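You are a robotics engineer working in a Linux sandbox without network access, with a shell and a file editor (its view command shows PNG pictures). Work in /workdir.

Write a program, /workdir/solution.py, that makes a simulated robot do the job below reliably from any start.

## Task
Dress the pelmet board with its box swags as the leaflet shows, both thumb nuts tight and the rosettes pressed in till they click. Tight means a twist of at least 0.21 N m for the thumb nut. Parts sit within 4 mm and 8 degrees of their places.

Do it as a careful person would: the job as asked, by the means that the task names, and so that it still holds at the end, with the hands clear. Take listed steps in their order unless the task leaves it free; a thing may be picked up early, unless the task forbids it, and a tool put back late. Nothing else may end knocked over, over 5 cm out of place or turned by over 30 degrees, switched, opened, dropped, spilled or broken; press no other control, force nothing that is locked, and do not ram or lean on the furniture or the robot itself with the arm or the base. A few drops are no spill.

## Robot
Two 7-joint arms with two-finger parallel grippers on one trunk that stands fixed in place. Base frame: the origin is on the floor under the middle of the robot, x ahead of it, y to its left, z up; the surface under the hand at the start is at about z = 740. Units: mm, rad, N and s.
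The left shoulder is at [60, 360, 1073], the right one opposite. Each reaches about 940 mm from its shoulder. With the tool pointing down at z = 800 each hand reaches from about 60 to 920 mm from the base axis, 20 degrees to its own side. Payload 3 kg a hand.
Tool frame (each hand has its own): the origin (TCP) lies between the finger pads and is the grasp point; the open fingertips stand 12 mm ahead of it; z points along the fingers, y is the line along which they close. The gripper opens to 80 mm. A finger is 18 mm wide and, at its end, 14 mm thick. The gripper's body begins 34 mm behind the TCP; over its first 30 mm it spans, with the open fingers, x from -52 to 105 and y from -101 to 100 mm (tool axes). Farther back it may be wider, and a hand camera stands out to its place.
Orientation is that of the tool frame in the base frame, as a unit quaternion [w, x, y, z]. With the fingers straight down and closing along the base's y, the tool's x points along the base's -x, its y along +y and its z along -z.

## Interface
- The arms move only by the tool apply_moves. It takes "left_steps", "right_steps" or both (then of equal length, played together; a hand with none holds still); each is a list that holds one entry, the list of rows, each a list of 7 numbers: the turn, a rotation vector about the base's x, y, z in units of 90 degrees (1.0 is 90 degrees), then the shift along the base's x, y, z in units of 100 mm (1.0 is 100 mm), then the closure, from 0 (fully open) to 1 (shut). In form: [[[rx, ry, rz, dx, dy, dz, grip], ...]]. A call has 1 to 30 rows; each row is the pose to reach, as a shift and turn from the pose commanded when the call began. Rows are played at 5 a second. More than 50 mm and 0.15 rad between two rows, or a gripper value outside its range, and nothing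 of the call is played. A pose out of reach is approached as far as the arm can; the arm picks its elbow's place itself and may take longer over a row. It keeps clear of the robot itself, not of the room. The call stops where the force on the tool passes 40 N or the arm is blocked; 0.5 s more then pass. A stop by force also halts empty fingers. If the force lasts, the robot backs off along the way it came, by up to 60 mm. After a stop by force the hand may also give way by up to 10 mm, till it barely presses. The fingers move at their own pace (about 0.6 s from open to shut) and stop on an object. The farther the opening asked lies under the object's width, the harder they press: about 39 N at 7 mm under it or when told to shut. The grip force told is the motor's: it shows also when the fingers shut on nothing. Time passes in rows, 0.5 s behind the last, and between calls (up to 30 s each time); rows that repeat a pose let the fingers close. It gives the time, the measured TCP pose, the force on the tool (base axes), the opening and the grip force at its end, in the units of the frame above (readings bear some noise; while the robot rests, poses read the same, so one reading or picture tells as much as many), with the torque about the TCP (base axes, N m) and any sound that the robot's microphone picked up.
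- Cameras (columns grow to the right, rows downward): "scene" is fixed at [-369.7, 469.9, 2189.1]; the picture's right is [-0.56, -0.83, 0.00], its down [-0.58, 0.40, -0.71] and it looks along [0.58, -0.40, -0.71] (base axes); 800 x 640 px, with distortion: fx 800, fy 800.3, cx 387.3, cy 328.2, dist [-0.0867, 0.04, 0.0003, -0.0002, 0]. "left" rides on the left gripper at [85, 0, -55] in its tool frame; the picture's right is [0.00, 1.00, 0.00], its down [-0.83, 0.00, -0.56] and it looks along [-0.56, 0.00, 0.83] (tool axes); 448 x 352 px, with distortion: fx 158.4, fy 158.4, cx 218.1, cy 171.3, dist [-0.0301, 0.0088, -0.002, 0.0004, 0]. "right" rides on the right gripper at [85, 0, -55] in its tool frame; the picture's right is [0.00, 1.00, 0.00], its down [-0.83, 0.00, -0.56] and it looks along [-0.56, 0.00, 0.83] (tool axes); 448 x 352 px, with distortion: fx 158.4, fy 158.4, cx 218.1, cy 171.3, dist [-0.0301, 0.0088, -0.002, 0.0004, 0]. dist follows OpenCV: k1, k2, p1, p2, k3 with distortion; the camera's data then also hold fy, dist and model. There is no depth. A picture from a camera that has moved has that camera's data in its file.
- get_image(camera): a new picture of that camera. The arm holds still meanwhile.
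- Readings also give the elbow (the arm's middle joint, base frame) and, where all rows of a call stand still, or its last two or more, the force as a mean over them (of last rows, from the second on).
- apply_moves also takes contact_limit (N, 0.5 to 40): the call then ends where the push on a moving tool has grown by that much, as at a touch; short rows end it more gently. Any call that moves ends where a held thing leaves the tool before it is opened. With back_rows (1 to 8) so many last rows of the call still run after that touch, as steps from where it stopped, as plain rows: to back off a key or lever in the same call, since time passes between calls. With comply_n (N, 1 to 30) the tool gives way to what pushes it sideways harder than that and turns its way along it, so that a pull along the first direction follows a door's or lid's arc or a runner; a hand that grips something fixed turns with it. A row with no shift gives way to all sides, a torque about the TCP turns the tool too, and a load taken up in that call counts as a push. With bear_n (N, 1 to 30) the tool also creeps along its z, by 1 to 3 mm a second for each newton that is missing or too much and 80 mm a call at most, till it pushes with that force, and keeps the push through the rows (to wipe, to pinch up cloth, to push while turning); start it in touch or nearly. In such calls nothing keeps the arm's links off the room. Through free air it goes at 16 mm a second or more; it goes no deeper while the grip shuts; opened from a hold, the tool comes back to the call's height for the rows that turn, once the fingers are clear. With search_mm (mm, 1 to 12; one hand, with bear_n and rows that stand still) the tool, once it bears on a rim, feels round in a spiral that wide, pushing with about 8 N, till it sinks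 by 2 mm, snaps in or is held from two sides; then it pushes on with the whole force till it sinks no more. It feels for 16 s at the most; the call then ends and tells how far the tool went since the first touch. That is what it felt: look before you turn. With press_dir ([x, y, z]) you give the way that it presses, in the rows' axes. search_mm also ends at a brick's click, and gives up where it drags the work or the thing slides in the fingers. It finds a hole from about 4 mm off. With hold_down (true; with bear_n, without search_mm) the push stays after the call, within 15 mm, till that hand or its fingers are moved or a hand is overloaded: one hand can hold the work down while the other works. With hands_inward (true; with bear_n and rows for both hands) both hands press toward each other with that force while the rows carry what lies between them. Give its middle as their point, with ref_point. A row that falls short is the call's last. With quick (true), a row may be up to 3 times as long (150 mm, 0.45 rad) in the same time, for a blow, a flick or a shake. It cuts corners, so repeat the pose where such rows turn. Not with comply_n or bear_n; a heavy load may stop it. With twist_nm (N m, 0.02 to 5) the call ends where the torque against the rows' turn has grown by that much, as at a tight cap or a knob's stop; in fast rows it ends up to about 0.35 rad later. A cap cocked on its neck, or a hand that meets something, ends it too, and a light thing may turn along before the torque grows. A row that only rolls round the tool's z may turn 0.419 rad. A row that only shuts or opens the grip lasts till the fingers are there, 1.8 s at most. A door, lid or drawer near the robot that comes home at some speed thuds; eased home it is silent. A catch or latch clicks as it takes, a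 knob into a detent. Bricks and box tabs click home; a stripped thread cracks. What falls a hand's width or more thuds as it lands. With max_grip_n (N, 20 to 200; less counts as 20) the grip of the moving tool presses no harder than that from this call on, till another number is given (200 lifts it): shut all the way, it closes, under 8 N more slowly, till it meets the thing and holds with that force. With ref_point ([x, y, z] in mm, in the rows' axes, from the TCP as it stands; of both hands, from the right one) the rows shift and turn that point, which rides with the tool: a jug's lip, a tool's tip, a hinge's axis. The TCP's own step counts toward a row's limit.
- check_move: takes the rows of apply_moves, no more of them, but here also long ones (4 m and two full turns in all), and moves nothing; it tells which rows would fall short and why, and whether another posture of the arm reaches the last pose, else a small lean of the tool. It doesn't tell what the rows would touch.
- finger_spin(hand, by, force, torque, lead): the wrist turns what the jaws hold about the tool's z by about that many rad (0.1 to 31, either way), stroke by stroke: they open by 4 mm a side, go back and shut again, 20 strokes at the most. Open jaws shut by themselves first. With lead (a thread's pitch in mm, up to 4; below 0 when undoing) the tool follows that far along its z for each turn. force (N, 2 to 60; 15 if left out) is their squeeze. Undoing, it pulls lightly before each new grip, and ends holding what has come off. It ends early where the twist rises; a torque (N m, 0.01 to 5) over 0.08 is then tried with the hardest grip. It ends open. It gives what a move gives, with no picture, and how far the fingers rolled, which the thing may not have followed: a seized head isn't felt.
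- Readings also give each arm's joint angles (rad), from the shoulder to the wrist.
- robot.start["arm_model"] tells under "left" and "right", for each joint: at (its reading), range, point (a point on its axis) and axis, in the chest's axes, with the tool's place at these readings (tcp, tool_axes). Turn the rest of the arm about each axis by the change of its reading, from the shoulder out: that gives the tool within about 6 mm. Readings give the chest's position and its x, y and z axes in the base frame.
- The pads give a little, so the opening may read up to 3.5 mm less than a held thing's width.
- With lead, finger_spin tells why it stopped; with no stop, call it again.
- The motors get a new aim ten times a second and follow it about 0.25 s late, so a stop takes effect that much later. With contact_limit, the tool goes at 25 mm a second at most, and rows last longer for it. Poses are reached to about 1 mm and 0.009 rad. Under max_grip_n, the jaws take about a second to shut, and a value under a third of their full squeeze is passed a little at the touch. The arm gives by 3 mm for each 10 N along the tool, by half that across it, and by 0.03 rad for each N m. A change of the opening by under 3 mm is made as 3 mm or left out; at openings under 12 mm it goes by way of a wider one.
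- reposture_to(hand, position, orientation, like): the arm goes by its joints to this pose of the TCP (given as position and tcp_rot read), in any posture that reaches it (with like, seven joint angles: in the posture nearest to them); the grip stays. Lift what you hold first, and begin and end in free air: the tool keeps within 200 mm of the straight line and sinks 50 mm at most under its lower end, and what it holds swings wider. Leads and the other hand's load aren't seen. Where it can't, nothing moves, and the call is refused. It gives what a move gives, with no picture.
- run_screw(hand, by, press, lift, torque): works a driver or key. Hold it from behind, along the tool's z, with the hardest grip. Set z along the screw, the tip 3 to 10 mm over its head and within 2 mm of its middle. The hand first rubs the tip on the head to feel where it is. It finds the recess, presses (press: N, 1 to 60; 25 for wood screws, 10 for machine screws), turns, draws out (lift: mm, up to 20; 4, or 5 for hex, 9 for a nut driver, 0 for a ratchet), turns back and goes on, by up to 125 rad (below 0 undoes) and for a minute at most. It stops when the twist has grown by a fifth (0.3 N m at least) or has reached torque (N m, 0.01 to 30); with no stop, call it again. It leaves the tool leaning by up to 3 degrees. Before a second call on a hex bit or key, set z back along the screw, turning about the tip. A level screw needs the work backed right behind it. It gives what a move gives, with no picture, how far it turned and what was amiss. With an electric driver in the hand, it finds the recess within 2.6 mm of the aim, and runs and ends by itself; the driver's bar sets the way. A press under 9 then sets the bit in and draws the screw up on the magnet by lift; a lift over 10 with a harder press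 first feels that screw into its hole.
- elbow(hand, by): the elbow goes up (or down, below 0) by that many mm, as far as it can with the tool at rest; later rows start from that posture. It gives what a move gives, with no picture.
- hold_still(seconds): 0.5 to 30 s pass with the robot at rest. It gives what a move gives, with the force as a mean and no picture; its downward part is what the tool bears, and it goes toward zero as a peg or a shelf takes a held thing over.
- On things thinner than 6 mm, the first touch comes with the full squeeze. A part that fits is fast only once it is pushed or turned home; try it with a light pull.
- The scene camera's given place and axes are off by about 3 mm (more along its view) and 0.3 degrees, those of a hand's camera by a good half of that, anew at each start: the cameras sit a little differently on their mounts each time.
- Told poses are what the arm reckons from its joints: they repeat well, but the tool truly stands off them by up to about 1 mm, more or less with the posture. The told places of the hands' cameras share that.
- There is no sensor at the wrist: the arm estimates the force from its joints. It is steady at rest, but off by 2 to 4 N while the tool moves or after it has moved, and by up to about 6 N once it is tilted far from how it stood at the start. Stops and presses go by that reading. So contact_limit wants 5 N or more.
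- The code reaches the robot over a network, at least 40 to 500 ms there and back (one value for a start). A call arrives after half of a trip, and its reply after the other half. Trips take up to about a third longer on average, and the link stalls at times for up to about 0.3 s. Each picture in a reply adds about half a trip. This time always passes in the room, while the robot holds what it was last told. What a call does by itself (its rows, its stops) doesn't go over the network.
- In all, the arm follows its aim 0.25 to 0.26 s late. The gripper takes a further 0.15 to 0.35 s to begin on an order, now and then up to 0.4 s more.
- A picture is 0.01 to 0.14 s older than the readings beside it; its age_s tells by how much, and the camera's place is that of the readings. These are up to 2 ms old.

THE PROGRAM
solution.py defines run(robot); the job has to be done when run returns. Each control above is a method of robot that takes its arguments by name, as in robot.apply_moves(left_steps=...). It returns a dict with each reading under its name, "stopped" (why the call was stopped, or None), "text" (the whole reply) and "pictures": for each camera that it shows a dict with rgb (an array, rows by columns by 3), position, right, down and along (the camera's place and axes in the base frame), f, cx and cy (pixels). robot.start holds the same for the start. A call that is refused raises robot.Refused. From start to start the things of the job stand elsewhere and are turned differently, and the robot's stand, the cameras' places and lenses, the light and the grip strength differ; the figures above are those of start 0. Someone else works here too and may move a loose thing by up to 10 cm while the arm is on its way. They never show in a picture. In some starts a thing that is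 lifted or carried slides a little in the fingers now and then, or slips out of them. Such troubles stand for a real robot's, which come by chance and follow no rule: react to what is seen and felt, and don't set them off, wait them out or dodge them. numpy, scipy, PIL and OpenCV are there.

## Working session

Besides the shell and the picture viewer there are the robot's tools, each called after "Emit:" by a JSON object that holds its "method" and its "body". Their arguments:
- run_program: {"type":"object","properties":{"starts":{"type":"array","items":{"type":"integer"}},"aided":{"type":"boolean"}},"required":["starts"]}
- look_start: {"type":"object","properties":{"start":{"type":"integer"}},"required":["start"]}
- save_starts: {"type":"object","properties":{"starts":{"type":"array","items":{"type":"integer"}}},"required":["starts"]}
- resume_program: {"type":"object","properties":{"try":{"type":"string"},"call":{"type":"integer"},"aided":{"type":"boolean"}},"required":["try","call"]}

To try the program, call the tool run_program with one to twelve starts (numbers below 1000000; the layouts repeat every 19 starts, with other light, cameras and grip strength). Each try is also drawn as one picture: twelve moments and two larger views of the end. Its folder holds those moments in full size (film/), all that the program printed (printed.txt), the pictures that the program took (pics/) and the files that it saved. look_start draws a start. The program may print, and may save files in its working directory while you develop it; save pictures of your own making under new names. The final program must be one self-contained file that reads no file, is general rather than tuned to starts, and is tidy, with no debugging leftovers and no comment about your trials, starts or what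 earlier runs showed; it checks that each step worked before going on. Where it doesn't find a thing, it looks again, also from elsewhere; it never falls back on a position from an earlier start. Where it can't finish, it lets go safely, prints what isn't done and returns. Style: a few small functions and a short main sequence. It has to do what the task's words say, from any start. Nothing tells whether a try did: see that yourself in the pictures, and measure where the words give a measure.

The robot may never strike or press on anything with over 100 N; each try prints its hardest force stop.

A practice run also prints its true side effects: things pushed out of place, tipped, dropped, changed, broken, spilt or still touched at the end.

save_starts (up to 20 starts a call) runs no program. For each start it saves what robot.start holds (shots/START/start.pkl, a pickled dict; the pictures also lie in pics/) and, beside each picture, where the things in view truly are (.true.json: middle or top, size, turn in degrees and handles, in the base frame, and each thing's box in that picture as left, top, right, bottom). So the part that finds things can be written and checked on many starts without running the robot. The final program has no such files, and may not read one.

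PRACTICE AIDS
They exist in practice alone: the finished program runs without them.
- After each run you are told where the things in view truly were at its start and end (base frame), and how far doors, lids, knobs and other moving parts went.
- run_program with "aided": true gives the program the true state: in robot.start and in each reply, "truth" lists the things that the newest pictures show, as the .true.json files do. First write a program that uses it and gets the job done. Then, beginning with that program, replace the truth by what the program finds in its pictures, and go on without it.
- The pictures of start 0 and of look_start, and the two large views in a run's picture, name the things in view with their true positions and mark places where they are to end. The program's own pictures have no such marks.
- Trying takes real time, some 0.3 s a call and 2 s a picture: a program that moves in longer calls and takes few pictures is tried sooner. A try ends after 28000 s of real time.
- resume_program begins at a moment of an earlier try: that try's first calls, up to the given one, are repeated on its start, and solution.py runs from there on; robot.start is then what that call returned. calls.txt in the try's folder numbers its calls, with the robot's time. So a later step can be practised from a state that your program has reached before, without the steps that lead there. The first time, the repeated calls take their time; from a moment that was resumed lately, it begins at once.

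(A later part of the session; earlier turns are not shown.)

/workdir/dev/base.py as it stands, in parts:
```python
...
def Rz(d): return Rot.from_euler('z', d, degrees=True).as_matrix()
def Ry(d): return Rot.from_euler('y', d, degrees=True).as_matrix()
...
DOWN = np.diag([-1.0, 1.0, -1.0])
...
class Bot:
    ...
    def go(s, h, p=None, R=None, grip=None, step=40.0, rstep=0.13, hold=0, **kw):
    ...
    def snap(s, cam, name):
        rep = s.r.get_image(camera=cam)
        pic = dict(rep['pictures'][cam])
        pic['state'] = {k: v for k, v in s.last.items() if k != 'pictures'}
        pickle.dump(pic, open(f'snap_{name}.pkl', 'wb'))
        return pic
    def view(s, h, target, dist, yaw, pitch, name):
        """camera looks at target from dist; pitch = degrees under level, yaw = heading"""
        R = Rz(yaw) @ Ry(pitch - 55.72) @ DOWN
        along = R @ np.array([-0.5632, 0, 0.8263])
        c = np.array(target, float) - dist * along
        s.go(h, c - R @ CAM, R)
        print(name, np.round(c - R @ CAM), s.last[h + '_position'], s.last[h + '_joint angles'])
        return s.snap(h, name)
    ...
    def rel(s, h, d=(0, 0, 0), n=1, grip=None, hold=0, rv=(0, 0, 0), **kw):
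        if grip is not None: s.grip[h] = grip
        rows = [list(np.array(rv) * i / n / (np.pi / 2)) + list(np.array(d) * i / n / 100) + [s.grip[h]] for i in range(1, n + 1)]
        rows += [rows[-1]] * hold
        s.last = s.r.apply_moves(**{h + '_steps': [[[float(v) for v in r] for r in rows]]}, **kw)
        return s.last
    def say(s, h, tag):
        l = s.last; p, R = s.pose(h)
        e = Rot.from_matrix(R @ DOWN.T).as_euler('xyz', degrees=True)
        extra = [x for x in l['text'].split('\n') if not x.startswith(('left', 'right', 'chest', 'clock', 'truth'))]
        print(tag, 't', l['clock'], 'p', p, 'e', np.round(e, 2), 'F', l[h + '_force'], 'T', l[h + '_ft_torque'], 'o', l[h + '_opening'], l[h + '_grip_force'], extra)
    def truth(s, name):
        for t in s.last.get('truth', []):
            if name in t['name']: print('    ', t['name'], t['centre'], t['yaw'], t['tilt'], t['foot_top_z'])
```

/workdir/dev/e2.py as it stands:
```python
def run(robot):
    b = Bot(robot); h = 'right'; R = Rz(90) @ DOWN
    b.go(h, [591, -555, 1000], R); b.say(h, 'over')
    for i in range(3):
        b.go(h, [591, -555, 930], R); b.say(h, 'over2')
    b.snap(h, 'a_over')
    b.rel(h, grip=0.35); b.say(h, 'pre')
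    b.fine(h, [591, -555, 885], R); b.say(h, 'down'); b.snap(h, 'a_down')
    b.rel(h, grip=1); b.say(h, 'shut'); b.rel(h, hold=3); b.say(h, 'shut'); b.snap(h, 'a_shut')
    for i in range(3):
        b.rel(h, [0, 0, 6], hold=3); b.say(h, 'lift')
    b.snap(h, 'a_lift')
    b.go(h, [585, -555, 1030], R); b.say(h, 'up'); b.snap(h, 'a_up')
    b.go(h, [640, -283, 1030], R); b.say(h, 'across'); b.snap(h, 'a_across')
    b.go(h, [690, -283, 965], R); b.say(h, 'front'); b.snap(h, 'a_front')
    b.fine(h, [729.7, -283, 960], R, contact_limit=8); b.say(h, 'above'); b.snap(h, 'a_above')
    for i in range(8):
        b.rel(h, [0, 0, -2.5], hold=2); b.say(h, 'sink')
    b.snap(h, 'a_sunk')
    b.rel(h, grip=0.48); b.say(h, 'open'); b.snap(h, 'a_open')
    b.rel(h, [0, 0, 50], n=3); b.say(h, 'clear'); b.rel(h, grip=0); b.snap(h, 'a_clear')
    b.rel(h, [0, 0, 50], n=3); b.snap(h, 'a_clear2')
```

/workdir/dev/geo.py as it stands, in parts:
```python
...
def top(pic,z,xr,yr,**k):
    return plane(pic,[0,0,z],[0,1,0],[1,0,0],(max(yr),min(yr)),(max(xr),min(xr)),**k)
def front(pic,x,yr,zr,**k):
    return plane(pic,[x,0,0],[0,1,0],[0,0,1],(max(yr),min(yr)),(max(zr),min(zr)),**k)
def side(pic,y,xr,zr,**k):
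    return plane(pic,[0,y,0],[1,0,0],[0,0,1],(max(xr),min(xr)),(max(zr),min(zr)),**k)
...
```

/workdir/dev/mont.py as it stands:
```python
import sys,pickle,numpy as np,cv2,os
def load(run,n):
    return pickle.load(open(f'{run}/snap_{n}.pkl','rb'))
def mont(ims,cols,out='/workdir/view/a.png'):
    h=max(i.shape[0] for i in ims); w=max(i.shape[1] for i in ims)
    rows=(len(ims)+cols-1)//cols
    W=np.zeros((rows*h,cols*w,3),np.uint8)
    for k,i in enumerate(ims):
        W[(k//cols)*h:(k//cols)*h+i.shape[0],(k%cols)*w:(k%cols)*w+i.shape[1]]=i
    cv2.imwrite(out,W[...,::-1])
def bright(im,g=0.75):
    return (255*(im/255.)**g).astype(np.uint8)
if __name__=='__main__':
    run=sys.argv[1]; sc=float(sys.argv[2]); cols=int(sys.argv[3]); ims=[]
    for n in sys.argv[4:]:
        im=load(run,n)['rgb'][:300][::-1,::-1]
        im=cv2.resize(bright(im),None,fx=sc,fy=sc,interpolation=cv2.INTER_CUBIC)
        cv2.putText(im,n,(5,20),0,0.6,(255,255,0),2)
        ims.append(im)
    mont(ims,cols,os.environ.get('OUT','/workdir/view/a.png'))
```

```bash
cd /workdir; head -5 runs/004_start0/printed.txt; python3 dev/mont.py runs/004_start0 1.33 3 a_over a_down a_shut a_lift a_across a_front a_above a_sunk a_open a_clear a_clear2
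```

```text
over t 3.2 p [ 591.1 -555.  1000.5] e [ 8.000e-02 -2.400e-01  9.016e+01] F [0.6, -2.5, 1.1] T [0.4, 0.02, 0.05] o 80.0 0.0 []
over2 t 4.2 p [ 591.4 -555.1  929.6] e [-2.400e-01  8.000e-02  8.984e+01] F [1.9, -1.0, 1.6] T [0.18, 0.07, -0.02] o 80.0 0.0 []
over2 t 5.0 p [ 591.1 -555.2  930.1] e [-2.400e-01  8.000e-02  8.984e+01] F [2.3, -1.2, 1.2] T [0.23, 0.12, 0.01] o 80.0 0.1 []
over2 t 5.9 p [ 590.3 -554.4  930.1] e [ 0.49  0.16 89.84] F [1.6, -0.9, 0.7] T [0.16, 0.09, 0.0] o 80.0 0.0 []
pre t 7.5 p [ 590.2 -554.5  930. ] e [ 0.49  0.16 89.84] F [1.5, -0.9, 0.8] T [0.16, 0.08, 0.0] o 51.9 0.0 []
```

View /workdir/view/a.png

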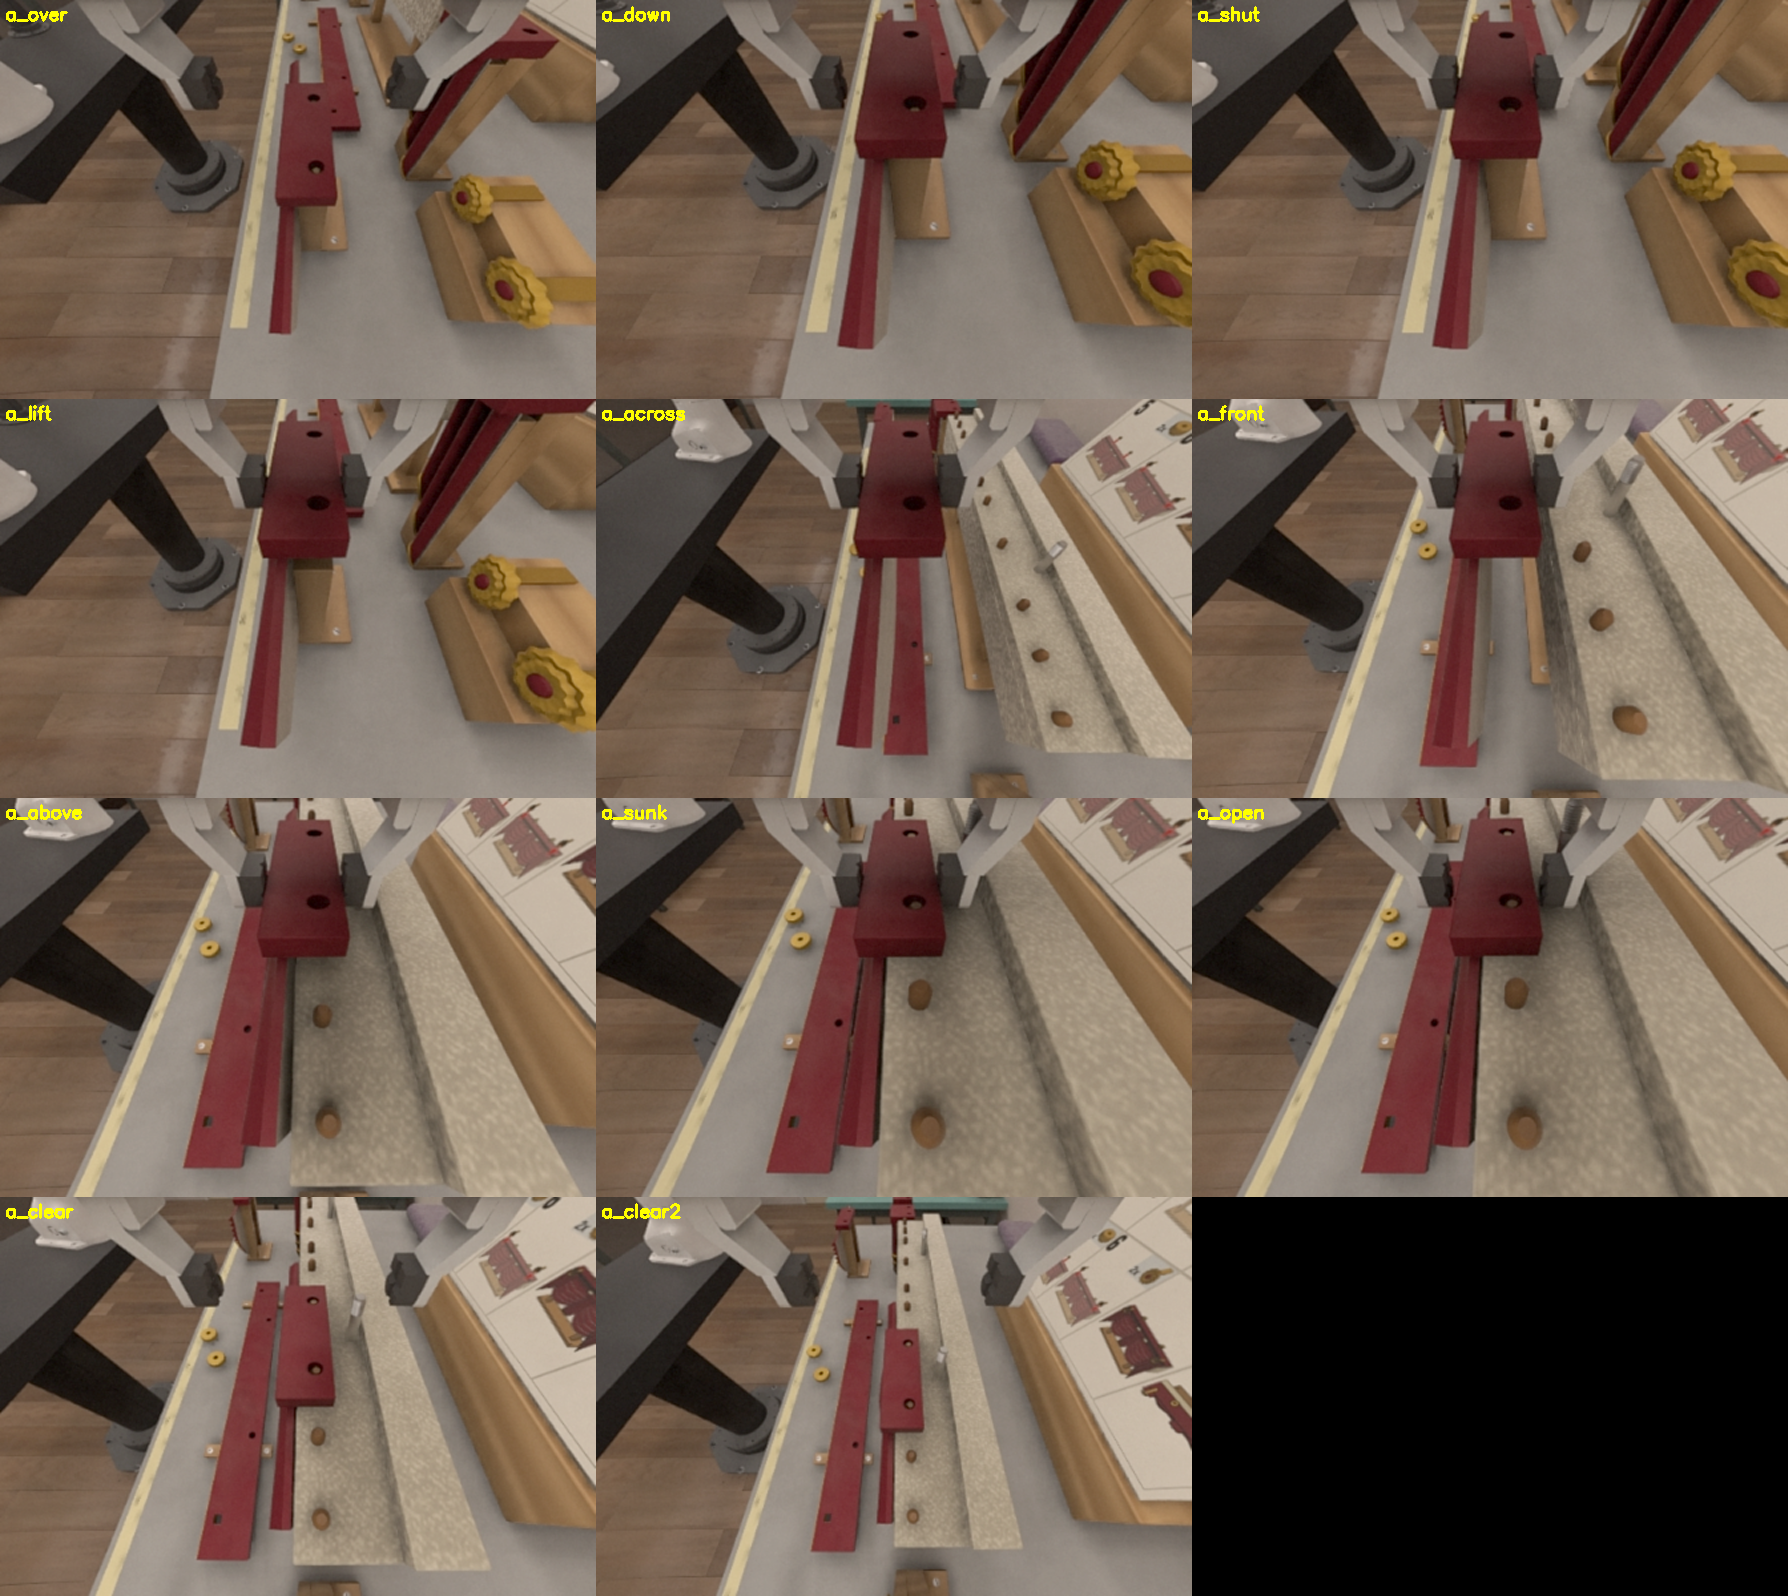

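```bash
cd /workdir; cat > dev/e3.py <<'EOF'
def hang(b, h, R, pick, place, width, tag):
    pick = np.array(pick, float); place = np.array(place, float)
    b.go(h, [pick[0], pick[1], 1020], R, grip=0)
    b.go(h, pick + [0, 0, 45], R); b.snap(h, tag + '_over')
    b.rel(h, grip=max(0, 1 - (width + 16) / 80))
    b.go(h, pick, R, contact_limit=8); b.say(h, 'down')
    b.rel(h, grip=1); b.say(h, 'shut')
    b.rel(h, [0, 0, 18], n=3); b.say(h, 'lift'); b.snap(h, tag + '_lift')
    b.go(h, pick + [-55, 0, 30], R); b.say(h, 'out')
    b.go(h, [660, pick[1], 1000], R)
    b.go(h, [660, place[1], 1000], R)
    b.go(h, place + [-40, 0, 24], R); b.say(h, 'front'); b.snap(h, tag + '_front')
    b.go(h, place + [0, 0, 18], R, contact_limit=8); b.say(h, 'above'); b.snap(h, tag + '_above')
    b.rel(h, [0, 0, -22], n=8, contact_limit=10); b.say(h, 'sunk'); b.snap(h, tag + '_sunk')
    b.rel(h, grip=1 - (width + 8) / 80); b.say(h, 'open')
    b.rel(h, [0, 0, 45], n=3); b.rel(h, grip=0); b.snap(h, tag + '_clear')

def run(robot):
    b = Bot(robot); RR = Rz(90) @ DOWN; RL = Rz(-90) @ DOWN
    b.go('right', [600, -460, 1050], RR)
    h = 'left'
    b.go(h, [591, 255, 1000], RL)
    b.go(h, [591, 255, 930], RL); b.snap(h, 's_over')
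    b.rel(h, grip=0.35)
    b.go(h, [591, 255, 885], RL); b.rel(h, grip=1); b.say(h, 'shut')
    b.rel(h, [0, 0, 18], n=3); b.go(h, [585, 255, 1030], RL); b.go(h, [640, -16, 1030], RL)
    b.go(h, [690, -16, 965], RL); b.snap(h, 's_front')
    b.go(h, [730.5, -16, 958], RL, contact_limit=8); b.say(h, 'above')
    b.rel(h, [0, 0, -22], n=8, contact_limit=10); b.say(h, 'sunk'); b.snap(h, 's_sunk')
    b.rel(h, grip=0.48); b.rel(h, [0, 0, 45], n=3); b.rel(h, grip=0); b.snap(h, 's_clear'); b.truth(h, 'swag')
    hang(b, 'left', RL, [733, 160, 921], [723, 52, 940], 50, 'lt'); b.truth(h, 'tail')
    b.go(h, [650, 260, 1030], RL)
    b.go(h, [650, 260, 1030], Ry(-25) @ Rz(-175) @ DOWN)
    hang(b, 'left', Ry(-25) @ Rz(180) @ DOWN, [738, 260, 922], [728, -150, 941], 58, 'be'); b.truth(h, 'bell')
    b.go(h, [550, 300, 1100], RL)
    hang(b, 'right', RR, [733, -460, 921], [723, -352, 940], 50, 'rt'); b.truth(h, 'tail')
    h = 'right'
    b.go(h, [647, -203, 1000], RR); b.snap(h, 'st_high')
    b.go(h, [647, -203, 860], RR); b.snap(h, 'st_mid'); b.say(h, 'strip')
EOF
cat dev/base.py dev/e3.py > solution.py
```

```text
(no output)
```

Emit:
{"method": "resume_program", "body": {"try": "runs/004_start0", "call": 43, "aided": true}}

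```text
start 0: the program crashed; ended at 68 s after 19 calls; force stops 0; side effects: none; picture: runs/005_start0/film.png
truly, at the start (base frame, mm): sample swag middle [587.0, 235.0, 815.0], turned -90.0 degrees; sample swag middle [587.0, -535.0, 815.0], turned -90.0 degrees; pleated tail middle [733.0, 160.0, 832.0], turned -90.0 degrees; pleated tail middle [733.0, -460.0, 832.0], turned -90.0 degrees; fabric bell middle [732.0, 260.0, 858.0], turned -90.0 degrees; cover strip middle [647.0, -173.0, 756.0], turned -90.0 degrees; thumb nut middle [576.0, -149.0, 747.0], turned -62.0 degrees; gold rosette middle [760.0, -554.0, 814.0], turned -90.0 degrees; thumb nut middle [548.0, -91.0, 747.0], turned -84.0 degrees; gold rosette middle [760.0, -626.0, 814.0], turned -90.0 degrees
truly, at the end (base frame, mm): sample swag middle [727.0, -36.0, 870.0], turned -90.0 degrees; sample swag middle [727.0, -264.0, 870.0], turned -90.0 degrees; pleated tail middle [733.0, 160.0, 832.0], turned -90.0 degrees; pleated tail middle [733.0, -460.0, 832.0], turned -90.0 degrees; fabric bell middle [732.0, 260.0, 858.0], turned -90.0 degrees; cover strip middle [647.0, -173.0, 756.0], turned -90.0 degrees; thumb nut middle [576.0, -149.0, 747.0], turned -62.0 degrees; gold rosette middle [760.0, -554.0, 814.0], turned -90.0 degrees; thumb nut middle [548.0, -91.0, 747.0], turned -84.0 degrees; gold rosette middle [760.0, -626.0, 814.0], turned -90.0 degrees; pelmet leaflet middle [1069.0, -150.0, 973.0], turned -90.0 degrees
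shut t 52.9 p [590.8 255.  884.8] e [ 4.100e-01  8.000e-02 -8.951e+01] F [-0.1, -0.6, -0.2] T [0.08, 0.0, -0.02] o 33.5 38.3 []
above t 61.4 p [729.6 -15.6 956.9] e [ -0.24  -0.24 -90.  ] F [-0.3, -1.2, -1.0] T [0.06, 0.02, -0.12] o 33.5 38.7 []
sunk t 63.6 p [730.5 -16.  940. ] e [  0.16  -0.   -89.84] F [-3.8, 1.0, 8.0] T [0.32, -0.25, 0.14] o 33.5 39.2 []
Traceback (most recent call last):
  File "solution.py", line 94, in run
    b.rel(h, grip=0.48); b.rel(h, [0, 0, 45], n=3); b.rel(h, grip=0); b.snap(h, 's_clear'); b.truth(h, 'swag')
                                                                                            ~~~~~~~^^^^^^^^^^^
TypeError: Bot.truth() takes 2 positional arguments but 3 were given
```

```bash
cd /workdir; tail -3 runs/005_start0/calls.txt; python3 - <<'EOF'
s=open('dev/base.py').read().replace("def truth(s, name)","def truth(s, h, name)")
open('dev/base.py','w').write(s)
s=open('dev/e3.py').read()
i=s.index("    b.go('right', [600, -460"); j=s.index("    hang(b, 'left', RL")
open('dev/e3.py','w').write(s[:i]+"    h='left'\n"+s[j:])
EOF
cat dev/base.py dev/e3.py > solution.py
```

```text
60 66.6 s apply_moves
61 67.8 s apply_moves
62 68.0 s get_image
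```

Emit:
{"method": "resume_program", "body": {"try": "runs/005_start0", "call": 62, "aided": true}}

```text
start 0: the program ran to its end; ended at 150 s after 70 calls; force stops 1, the hardest at 64 N; side effects: pm swag r is still touched; picture: runs/006_start0/film.png
truly, at the start (base frame, mm): sample swag middle [587.0, 235.0, 815.0], turned -90.0 degrees; sample swag middle [587.0, -535.0, 815.0], turned -90.0 degrees; pleated tail middle [733.0, 160.0, 832.0], turned -90.0 degrees; pleated tail middle [733.0, -460.0, 832.0], turned -90.0 degrees; fabric bell middle [732.0, 260.0, 858.0], turned -90.0 degrees; cover strip middle [647.0, -173.0, 756.0], turned -90.0 degrees; thumb nut middle [576.0, -149.0, 747.0], turned -62.0 degrees; gold rosette middle [760.0, -554.0, 814.0], turned -90.0 degrees; thumb nut middle [548.0, -91.0, 747.0], turned -84.0 degrees; gold rosette middle [760.0, -626.0, 814.0], turned -90.0 degrees
truly, at the end (base frame, mm): sample swag middle [727.0, -36.0, 870.0], turned -90.0 degrees; sample swag middle [727.0, -264.0, 870.0], turned -90.0 degrees; pleated tail middle [725.0, 52.0, 851.0], turned -90.0 degrees; pleated tail middle [724.0, -352.0, 851.0], turned -90.0 degrees; fabric bell middle [723.0, -150.0, 877.0], turned -90.0 degrees; cover strip middle [647.0, -173.0, 756.0], turned -90.0 degrees; thumb nut middle [576.0, -149.0, 747.0], turned -62.0 degrees; thumb nut middle [548.0, -91.0, 747.0], turned -84.0 degrees; pelmet leaflet middle [1069.0, -150.0, 973.0], turned -90.0 degrees
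 p [738.3 259.9 921.8] e [  -0.34   25.29 -179.96] F [0.5, -0.3, 0.7] T [0.12, 0.11, 0.14] o 57.3 39.5 []
lift t 105.5 p [738.6 260.4 940.2] e [  -0.22   25.18 -179.93] F [-1.5, -0.9, -0.7] T [0.21, 0.07, 0.02] o 57.3 38.4 []
out t 106.7 p [682.7 259.8 951.3] e [ 5.0000e-02  2.4820e+01 -1.7975e+02] F [0.9, -0.2, -0.8] T [0.03, 0.23, 0.07] o 57.3 39.3 []
front t 111.6 p [ 687.2 -150.   965.8] e [   0.25   25.18 -179.94] F [-0.9, -0.5, -0.1] T [-0.07, -0.06, -0.04] o 57.3 38.7 []
above t 114.1 p [ 728.3 -150.6  958.1] e [  -0.26   24.71 -179.59] F [-0.8, -0.7, -0.2] T [0.15, 0.03, 0.02] o 57.3 38.5 []
sunk t 116.5 p [ 728.9 -150.7  940.9] e [-1.6000e-01  2.5070e+01 -1.7968e+02] F [-0.5, -1.7, 5.5] T [0.29, -0.04, 0.14] o 57.3 38.7 []
open t 118.3 p [ 728.8 -150.8  940.8] e [  -0.29   25.07 -179.71] F [0.3, -0.9, -0.4] T [0.09, 0.09, 0.18] o 66.3 0.0 []
     fabric bell [723.0, -150.0, 877.0] -90.0 1 [817.0, 937.0]
down t 130.0 p [ 732.7 -460.3  920.7] e [ 0.16  0.   90.  ] F [-0.3, -2.1, 0.7] T [0.38, -0.15, 0.13] o 65.5 0.1 []
shut t 131.7 p [ 732.8 -460.3  921. ] e [ 8.00e-02 -8.00e-02  8.96e+01] F [-0.3, -2.3, 0.9] T [0.37, -0.09, 0.13] o 49.1 39.2 []
lift t 132.9 p [ 733.3 -460.5  938.8] e [ 0.32 -0.16 89.59] F [0.0, -1.7, -0.9] T [0.18, -0.2, 0.02] o 49.1 39.0 []
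out t 134.2 p [ 677.8 -459.9  950.1] e [-0.16  0.32 90.16] F [-0.7, -1.4, -0.8] T [0.22, -0.07, 0.12] o 49.1 38.6 []
front t 137.4 p [ 683.4 -352.3  964.6] e [-0.32 -0.16 90.  ] F [-0.7, -1.7, 0.2] T [0.3, -0.18, 0.12] o 49.1 38.7 []
above t 139.8 p [ 722.7 -351.6  957.5] e [-0.16  0.32 90.  ] F [0.7, -2.5, 0.9] T [0.29, -0.06, 0.13] o 49.1 38.7 []
sunk t 142.2 p [ 722.9 -351.8  939.8] e [-2.4e-01  8.0e-02  9.0e+01] F [-1.3, -2.2, 6.1] T [0.4, -0.07, 0.07] o 49.1 39.0 []
open t 144.1 p [ 723.  -352.   939.7] e [-2.4e-01  8.0e-02  9.0e+01] F [-0.2, -2.0, 0.2] T [0.22, -0.15, 0.03] o 58.1 0.1 []
     pleated tail [725.0, 52.0, 851.0] -90.0 1 [766.0, 937.0]
     pleated tail [725.0, -352.0, 851.0] -90.0 1 [766.0, 937.0]
STOPPED stopped in row 4 (right hand): the force on the tool passed its limit at 64 N (the readings are from after the stop); the commanded pose is now the measured one
strip t 150.0 p [ 647.4 -203.2  902. ] e [-0.32  0.   90.  ] F [1.7, -2.2, 1.5] T [0.3, 0.17, -0.03] o 80.0 0.0 ['stops so far: 1, the hardest at 64 N', 'stopped in row 4 (right hand): the force on the tool passed its limit at 64 N (the readings are from after the stop); the commanded pose is now the measured one']
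```

```bash
cd /workdir; R=$(ls -d runs/*|tail -1); echo $R; cat $R/printed.txt; tail -1 $R/calls.txt; python3 dev/mont.py $R 1.33 3 lt_over lt_lift lt_front lt_sunk be_over be_lift be_front be_sunk be_clear rt_clear st_high st_mid
```

```text
runs/006_start0
down t 74.3 p [733.5 159.7 920.8] e [  0.     0.16 -89.84] F [-1.0, -1.3, 1.7] T [0.11, -0.05, -0.03] o 65.5 0.1 []
shut t 76.2 p [733.5 159.6 920.9] e [ 8.000e-02  8.000e-02 -8.984e+01] F [-1.4, -1.3, 1.7] T [0.11, -0.08, 0.0] o 49.1 38.7 []
lift t 77.5 p [733.2 159.5 939.2] e [ 8.000e-02  8.000e-02 -8.984e+01] F [-0.5, -1.8, -0.1] T [0.08, -0.1, -0.02] o 49.1 38.8 []
out t 78.7 p [677.6 160.1 950.1] e [ 8.000e-02  8.000e-02 -8.984e+01] F [0.5, -0.4, 0.3] T [0.2, 0.01, -0.01] o 49.1 38.8 []
front t 82.1 p [682.9  52.8 964.2] e [  0.     0.   -89.84] F [-1.3, 0.2, -0.5] T [-0.2, -0.07, -0.02] o 49.1 38.9 []
above t 84.6 p [722.7  52.2 957.7] e [  0.     0.   -90.32] F [0.8, -0.2, -0.8] T [-0.1, 0.17, 0.05] o 49.1 38.6 []
sunk t 87.0 p [723.5  51.4 940.1] e [ 8.000e-02  8.000e-02 -9.032e+01] F [-2.7, 0.8, 6.5] T [-0.2, 0.13, -0.07] o 49.1 38.7 []
open t 89.1 p [723.7  51.4 940.1] e [  0.16   0.   -90.32] F [0.4, -2.0, -0.8] T [-0.02, 0.12, -0.06] o 58.1 0.1 []
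     pleated tail [725.0, 52.0, 851.0] -90.0 1 [766.0, 937.0]
     pleated tail [733.0, -460.0, 832.0] -90.0 0 [747.0, 918.0]
down t 102.6 p [738.3 259.7 921.8] e [  -0.22   25.29 -179.93] F [0.6, -0.2, 0.8] T [0.1, 0.14, 0.15] o 74.1 0.1 []
shut t 104.3 p [738.3 259.9 921.8] e [  -0.34   25.29 -179.96] F [0.5, -0.3, 0.7] T [0.12, 0.11, 0.14] o 57.3 39.5 []
lift t 105.5 p [738.6 260.4 940.2] e [  -0.22   25.18 -179.93] F [-1.5, -0.9, -0.7] T [0.21, 0.07, 0.02] o 57.3 38.4 []
out t 106.7 p [682.7 259.8 951.3] e [ 5.0000e-02  2.4820e+01 -1.7975e+02] F [0.9, -0.2, -0.8] T [0.03, 0.23, 0.07] o 57.3 39.3 []
front t 111.6 p [ 687.2 -150.   965.8] e [   0.25   25.18 -179.94] F [-0.9, -0.5, -0.1] T [-0.07, -0.06, -0.04] o 57.3 38.7 []
above t 114.1 p [ 728.3 -150.6  958.1] e [  -0.26   24.71 -179.59] F [-0.8, -0.7, -0.2] T [0.15, 0.03, 0.02] o 57.3 38.5 []
sunk t 116.5 p [ 728.9 -150.7  940.9] e [-1.6000e-01  2.5070e+01 -1.7968e+02] F [-0.5, -1.7, 5.5] T [0.29, -0.04, 0.14] o 57.3 38.7 []
open t 118.3 p [ 728.8 -150.8  940.8] e [  -0.29   25.07 -179.71] F [0.3, -0.9, -0.4] T [0.09, 0.09, 0.18] o 66.3 0.0 []
     fabric bell [723.0, -150.0, 877.0] -90.0 1 [817.0, 937.0]
down t 130.0 p [ 732.7 -460.3  920.7] e [ 0.16  0.   90.  ] F [-0.3, -2.1, 0.7] T [0.38, -0.15, 0.13] o 65.5 0.1 []
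shut t 131.7 p [ 732.8 -460.3  921. ] e [ 8.00e-02 -8.00e-02  8.96e+01] F [-0.3, -2.3, 0.9] T [0.37, -0.09, 0.13] o 49.1 39.2 []
lift t 132.9 p [ 733.3 -460.5  938.8] e [ 0.32 -0.16 89.59] F [0.0, -1.7, -0.9] T [0.18, -0.2, 0.02] o 49.1 39.0 []
out t 134.2 p [ 677.8 -459.9  950.1] e [-0.16  0.32 90.16] F [-0.7, -1.4, -0.8] T [0.22, -0.07, 0.12] o 49.1 38.6 []
front t 137.4 p [ 683.4 -352.3  964.6] e [-0.32 -0.16 90.  ] F [-0.7, -1.7, 0.2] T [0.3, -0.18, 0.12] o 49.1 38.7 []
above t 139.8 p [ 722.7 -351.6  957.5] e [-0.16  0.32 90.  ] F [0.7, -2.5, 0.9] T [0.29, -0.06, 0.13] o 49.1 38.7 []
sunk t 142.2 p [ 722.9 -351.8  939.8] e [-2.4e-01  8.0e-02  9.0e+01] F [-1.3, -2.2, 6.1] T [0.4, -0.07, 0.07] o 49.1 39.0 []
open t 144.1 p [ 723.  -352.   939.7] e [-2.4e-01  8.0e-02  9.0e+01] F [-0.2, -2.0, 0.2] T [0.22, -0.15, 0.03] o 58.1 0.1 []
     pleated tail [725.0, 52.0, 851.0] -90.0 1 [766.0, 937.0]
     pleated tail [725.0, -352.0, 851.0] -90.0 1 [766.0, 937.0]
STOPPED stopped in row 4 (right hand): the force on the tool passed its limit at 64 N (the readings are from after the stop); the commanded pose is now the measured one
strip t 150.0 p [ 647.4 -203.2  902. ] e [-0.32  0.   90.  ] F [1.7, -2.2, 1.5] T [0.3, 0.17, -0.03] o 80.0 0.0 ['stops so far: 1, the hardest at 64 N', 'stopped in row 4 (right hand): the force on the tool passed its limit at 64 N (the readings are from after the stop); the commanded pose is now the measured one']
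132 150.1 s get_image
```

View /workdir/view/a.png

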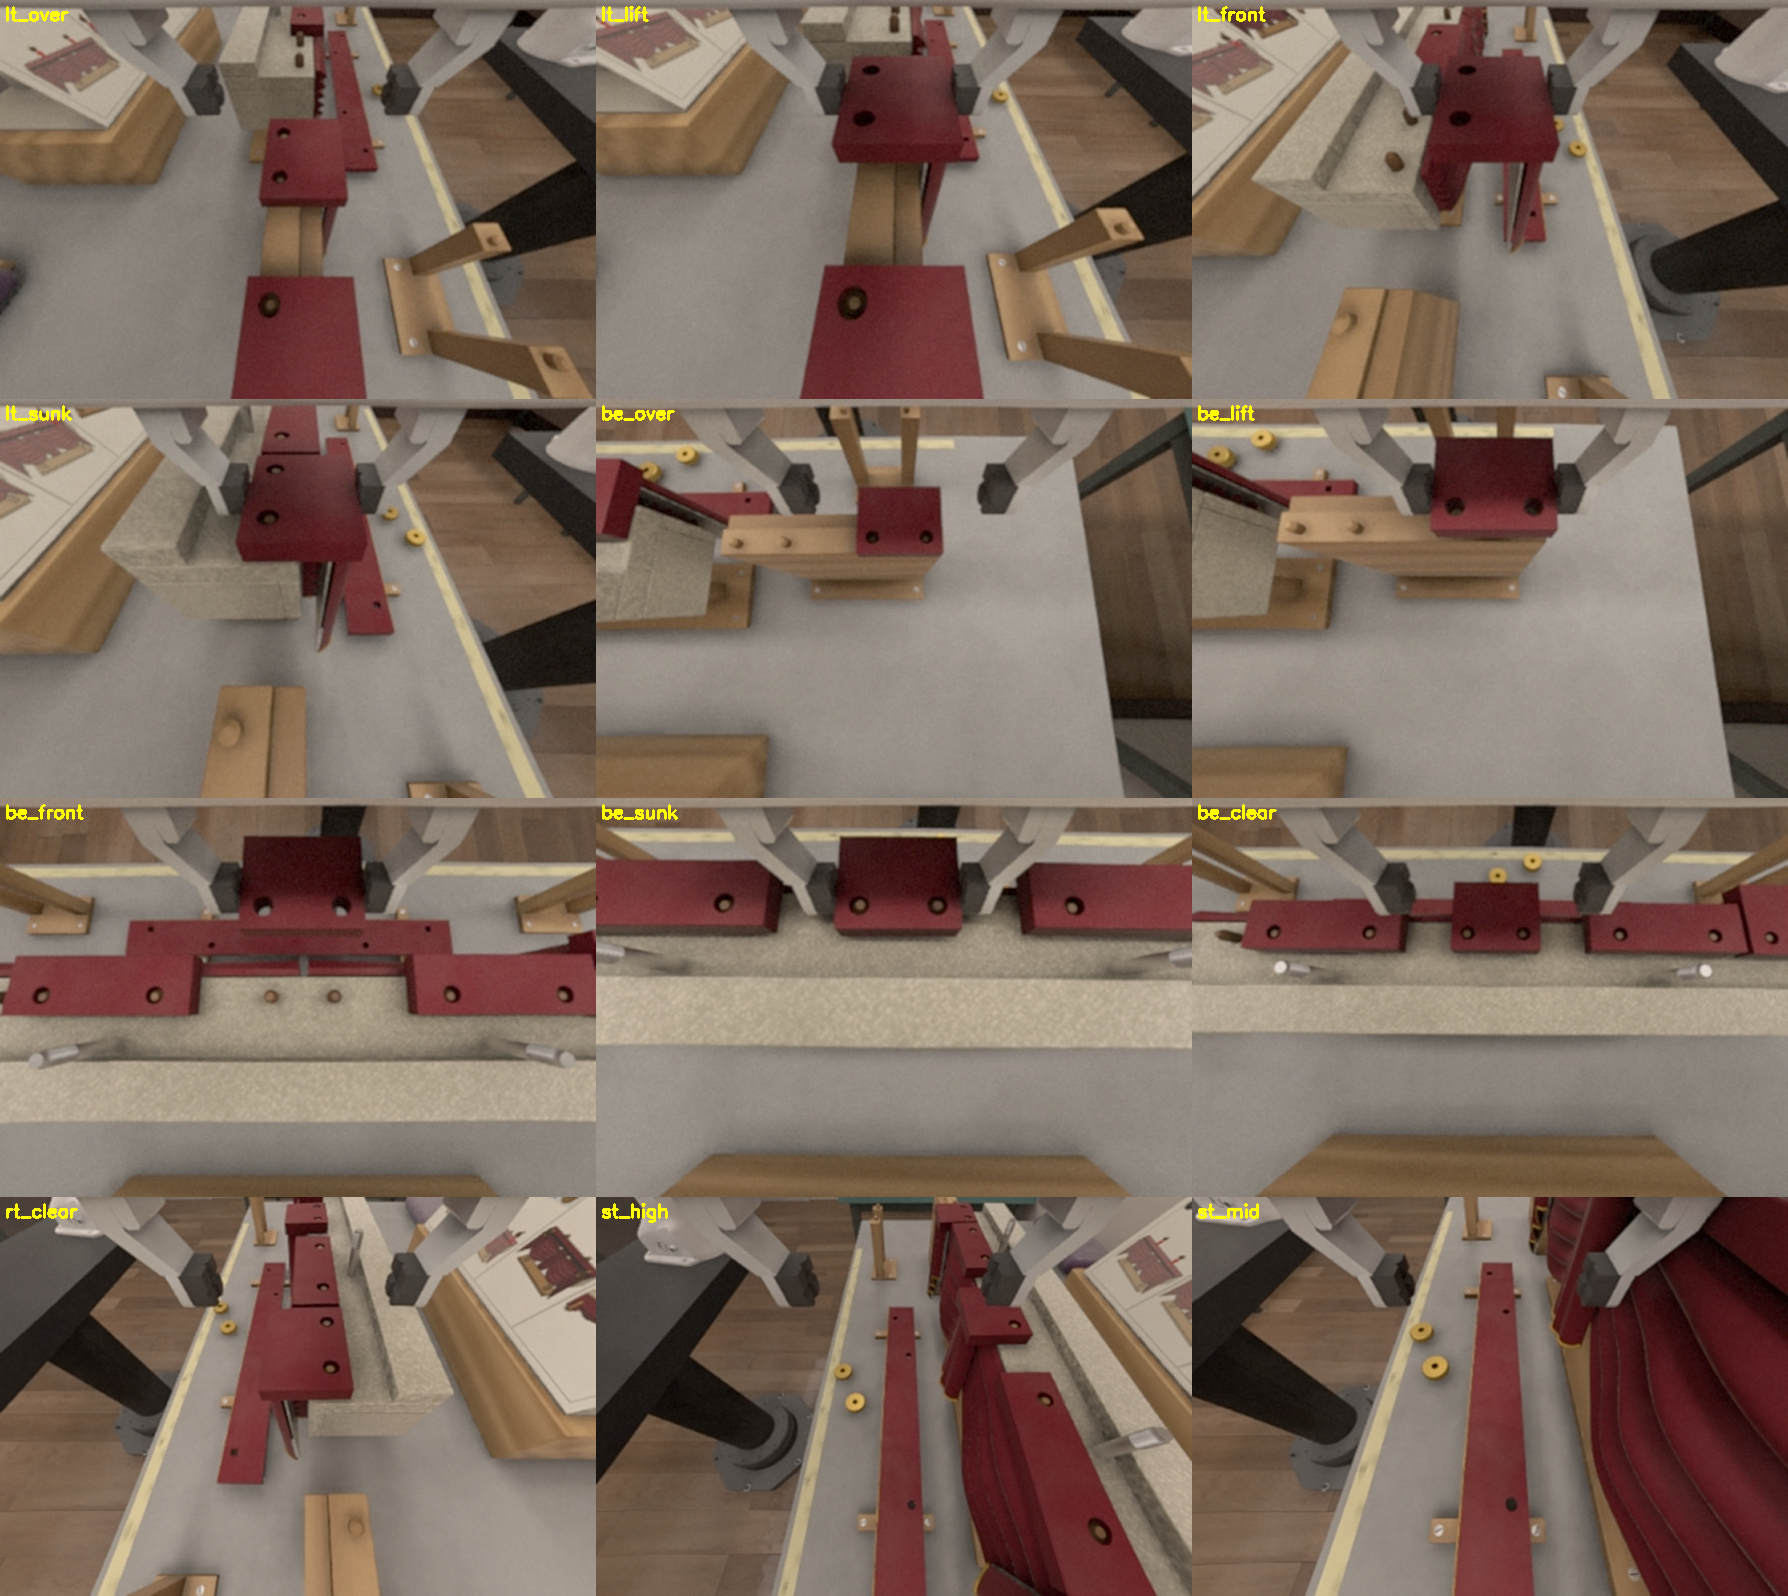

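```bash
cd /workdir
cat > dev/e4.py <<'EOF'
def run(robot):
    b = Bot(robot)
    b.go('right', [520, -120, 1080], DOWN)
    b.go('left', [520, 300, 1100], Rz(-90) @ DOWN)
    b.view('left', [510, -120, 1150], 400, -90, 10, 'hand_side')
    b.go('right', [520, -120, 1080], Rz(90) @ DOWN)
    b.snap('left', 'hand_wide')
    b.go('left', [520, 350, 1150], DOWN)
    b.go('right', [560, -200, 1000], DOWN)
    b.go('right', [580, -200, 850], DOWN); b.snap('right', 'low1')
    b.go('right', [580, -100, 850], DOWN); b.snap('right', 'low2')
    b.go('right', [580, -100, 880], Ry(-25) @ DOWN); b.snap('right', 'low3')
    b.go('right', [580, -250, 880], Ry(-25) @ DOWN); b.snap('right', 'low4')
    b.go('right', [580, -200, 1000], DOWN)
EOF
cat dev/base.py dev/e4.py > solution.py
```

```text
(no output)
```

Emit:
{"method": "run_program", "body": {"starts": [9], "aided": true}}

```text
start 9: the program ran to its end; ended at 26 s after 17 calls; force stops 0; side effects: none; picture: runs/007_start9/film.png
truly, at the start (base frame, mm): sample swag middle [587.0, 235.0, 815.0], turned -90.0 degrees; sample swag middle [587.0, -535.0, 815.0], turned -90.0 degrees; pleated tail middle [733.0, 160.0, 832.0], turned -90.0 degrees; pleated tail middle [733.0, -460.0, 832.0], turned -90.0 degrees; fabric bell middle [732.0, 260.0, 858.0], turned -90.0 degrees; cover strip middle [685.0, -147.0, 756.0], turned -89.0 degrees; thumb nut middle [598.0, -89.0, 747.0], turned -63.0 degrees; gold rosette middle [761.0, -554.0, 814.0], turned -90.0 degrees; thumb nut middle [617.0, -241.0, 747.0], turned -79.0 degrees; gold rosette middle [761.0, -626.0, 814.0], turned -90.0 degrees
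truly, at the end (base frame, mm): sample swag middle [587.0, 235.0, 815.0], turned -90.0 degrees; sample swag middle [587.0, -535.0, 815.0], turned -90.0 degrees; pleated tail middle [733.0, 160.0, 832.0], turned -90.0 degrees; pleated tail middle [733.0, -460.0, 832.0], turned -90.0 degrees; fabric bell middle [732.0, 260.0, 858.0], turned -90.0 degrees; cover strip middle [685.0, -147.0, 756.0], turned -89.0 degrees; thumb nut middle [598.0, -89.0, 747.0], turned -63.0 degrees; gold rosette middle [761.0, -554.0, 814.0], turned -90.0 degrees; thumb nut middle [617.0, -241.0, 747.0], turned -79.0 degrees; gold rosette middle [761.0, -626.0, 814.0], turned -90.0 degrees
hand_side [ 510.  175. 1242.] [510.3, 174.9, 1243.0] [0.318, -0.346, -0.169, 2.14, 0.764, 1.295, -1.625]
```

```bash
cd /workdir/dev; cat > m1.py <<'EOF'
from geo import *
import glob
R=sorted(glob.glob('../runs/*'))[-1]
L=lambda n:load(R,n)
mont([side(L('hand_side'),-120,(380,620),(1050,1350),s=3),side(L('hand_wide'),-120,(380,660),(1050,1350),s=3)],2)
mont([top(L('low1'),750,(480,780),(-480,100),s=3),front(L('low3'),725,(-400,180),(740,960),s=3)],1,'../view/b.png')
EOF
python3 m1.py
```

```text
(no output)
```

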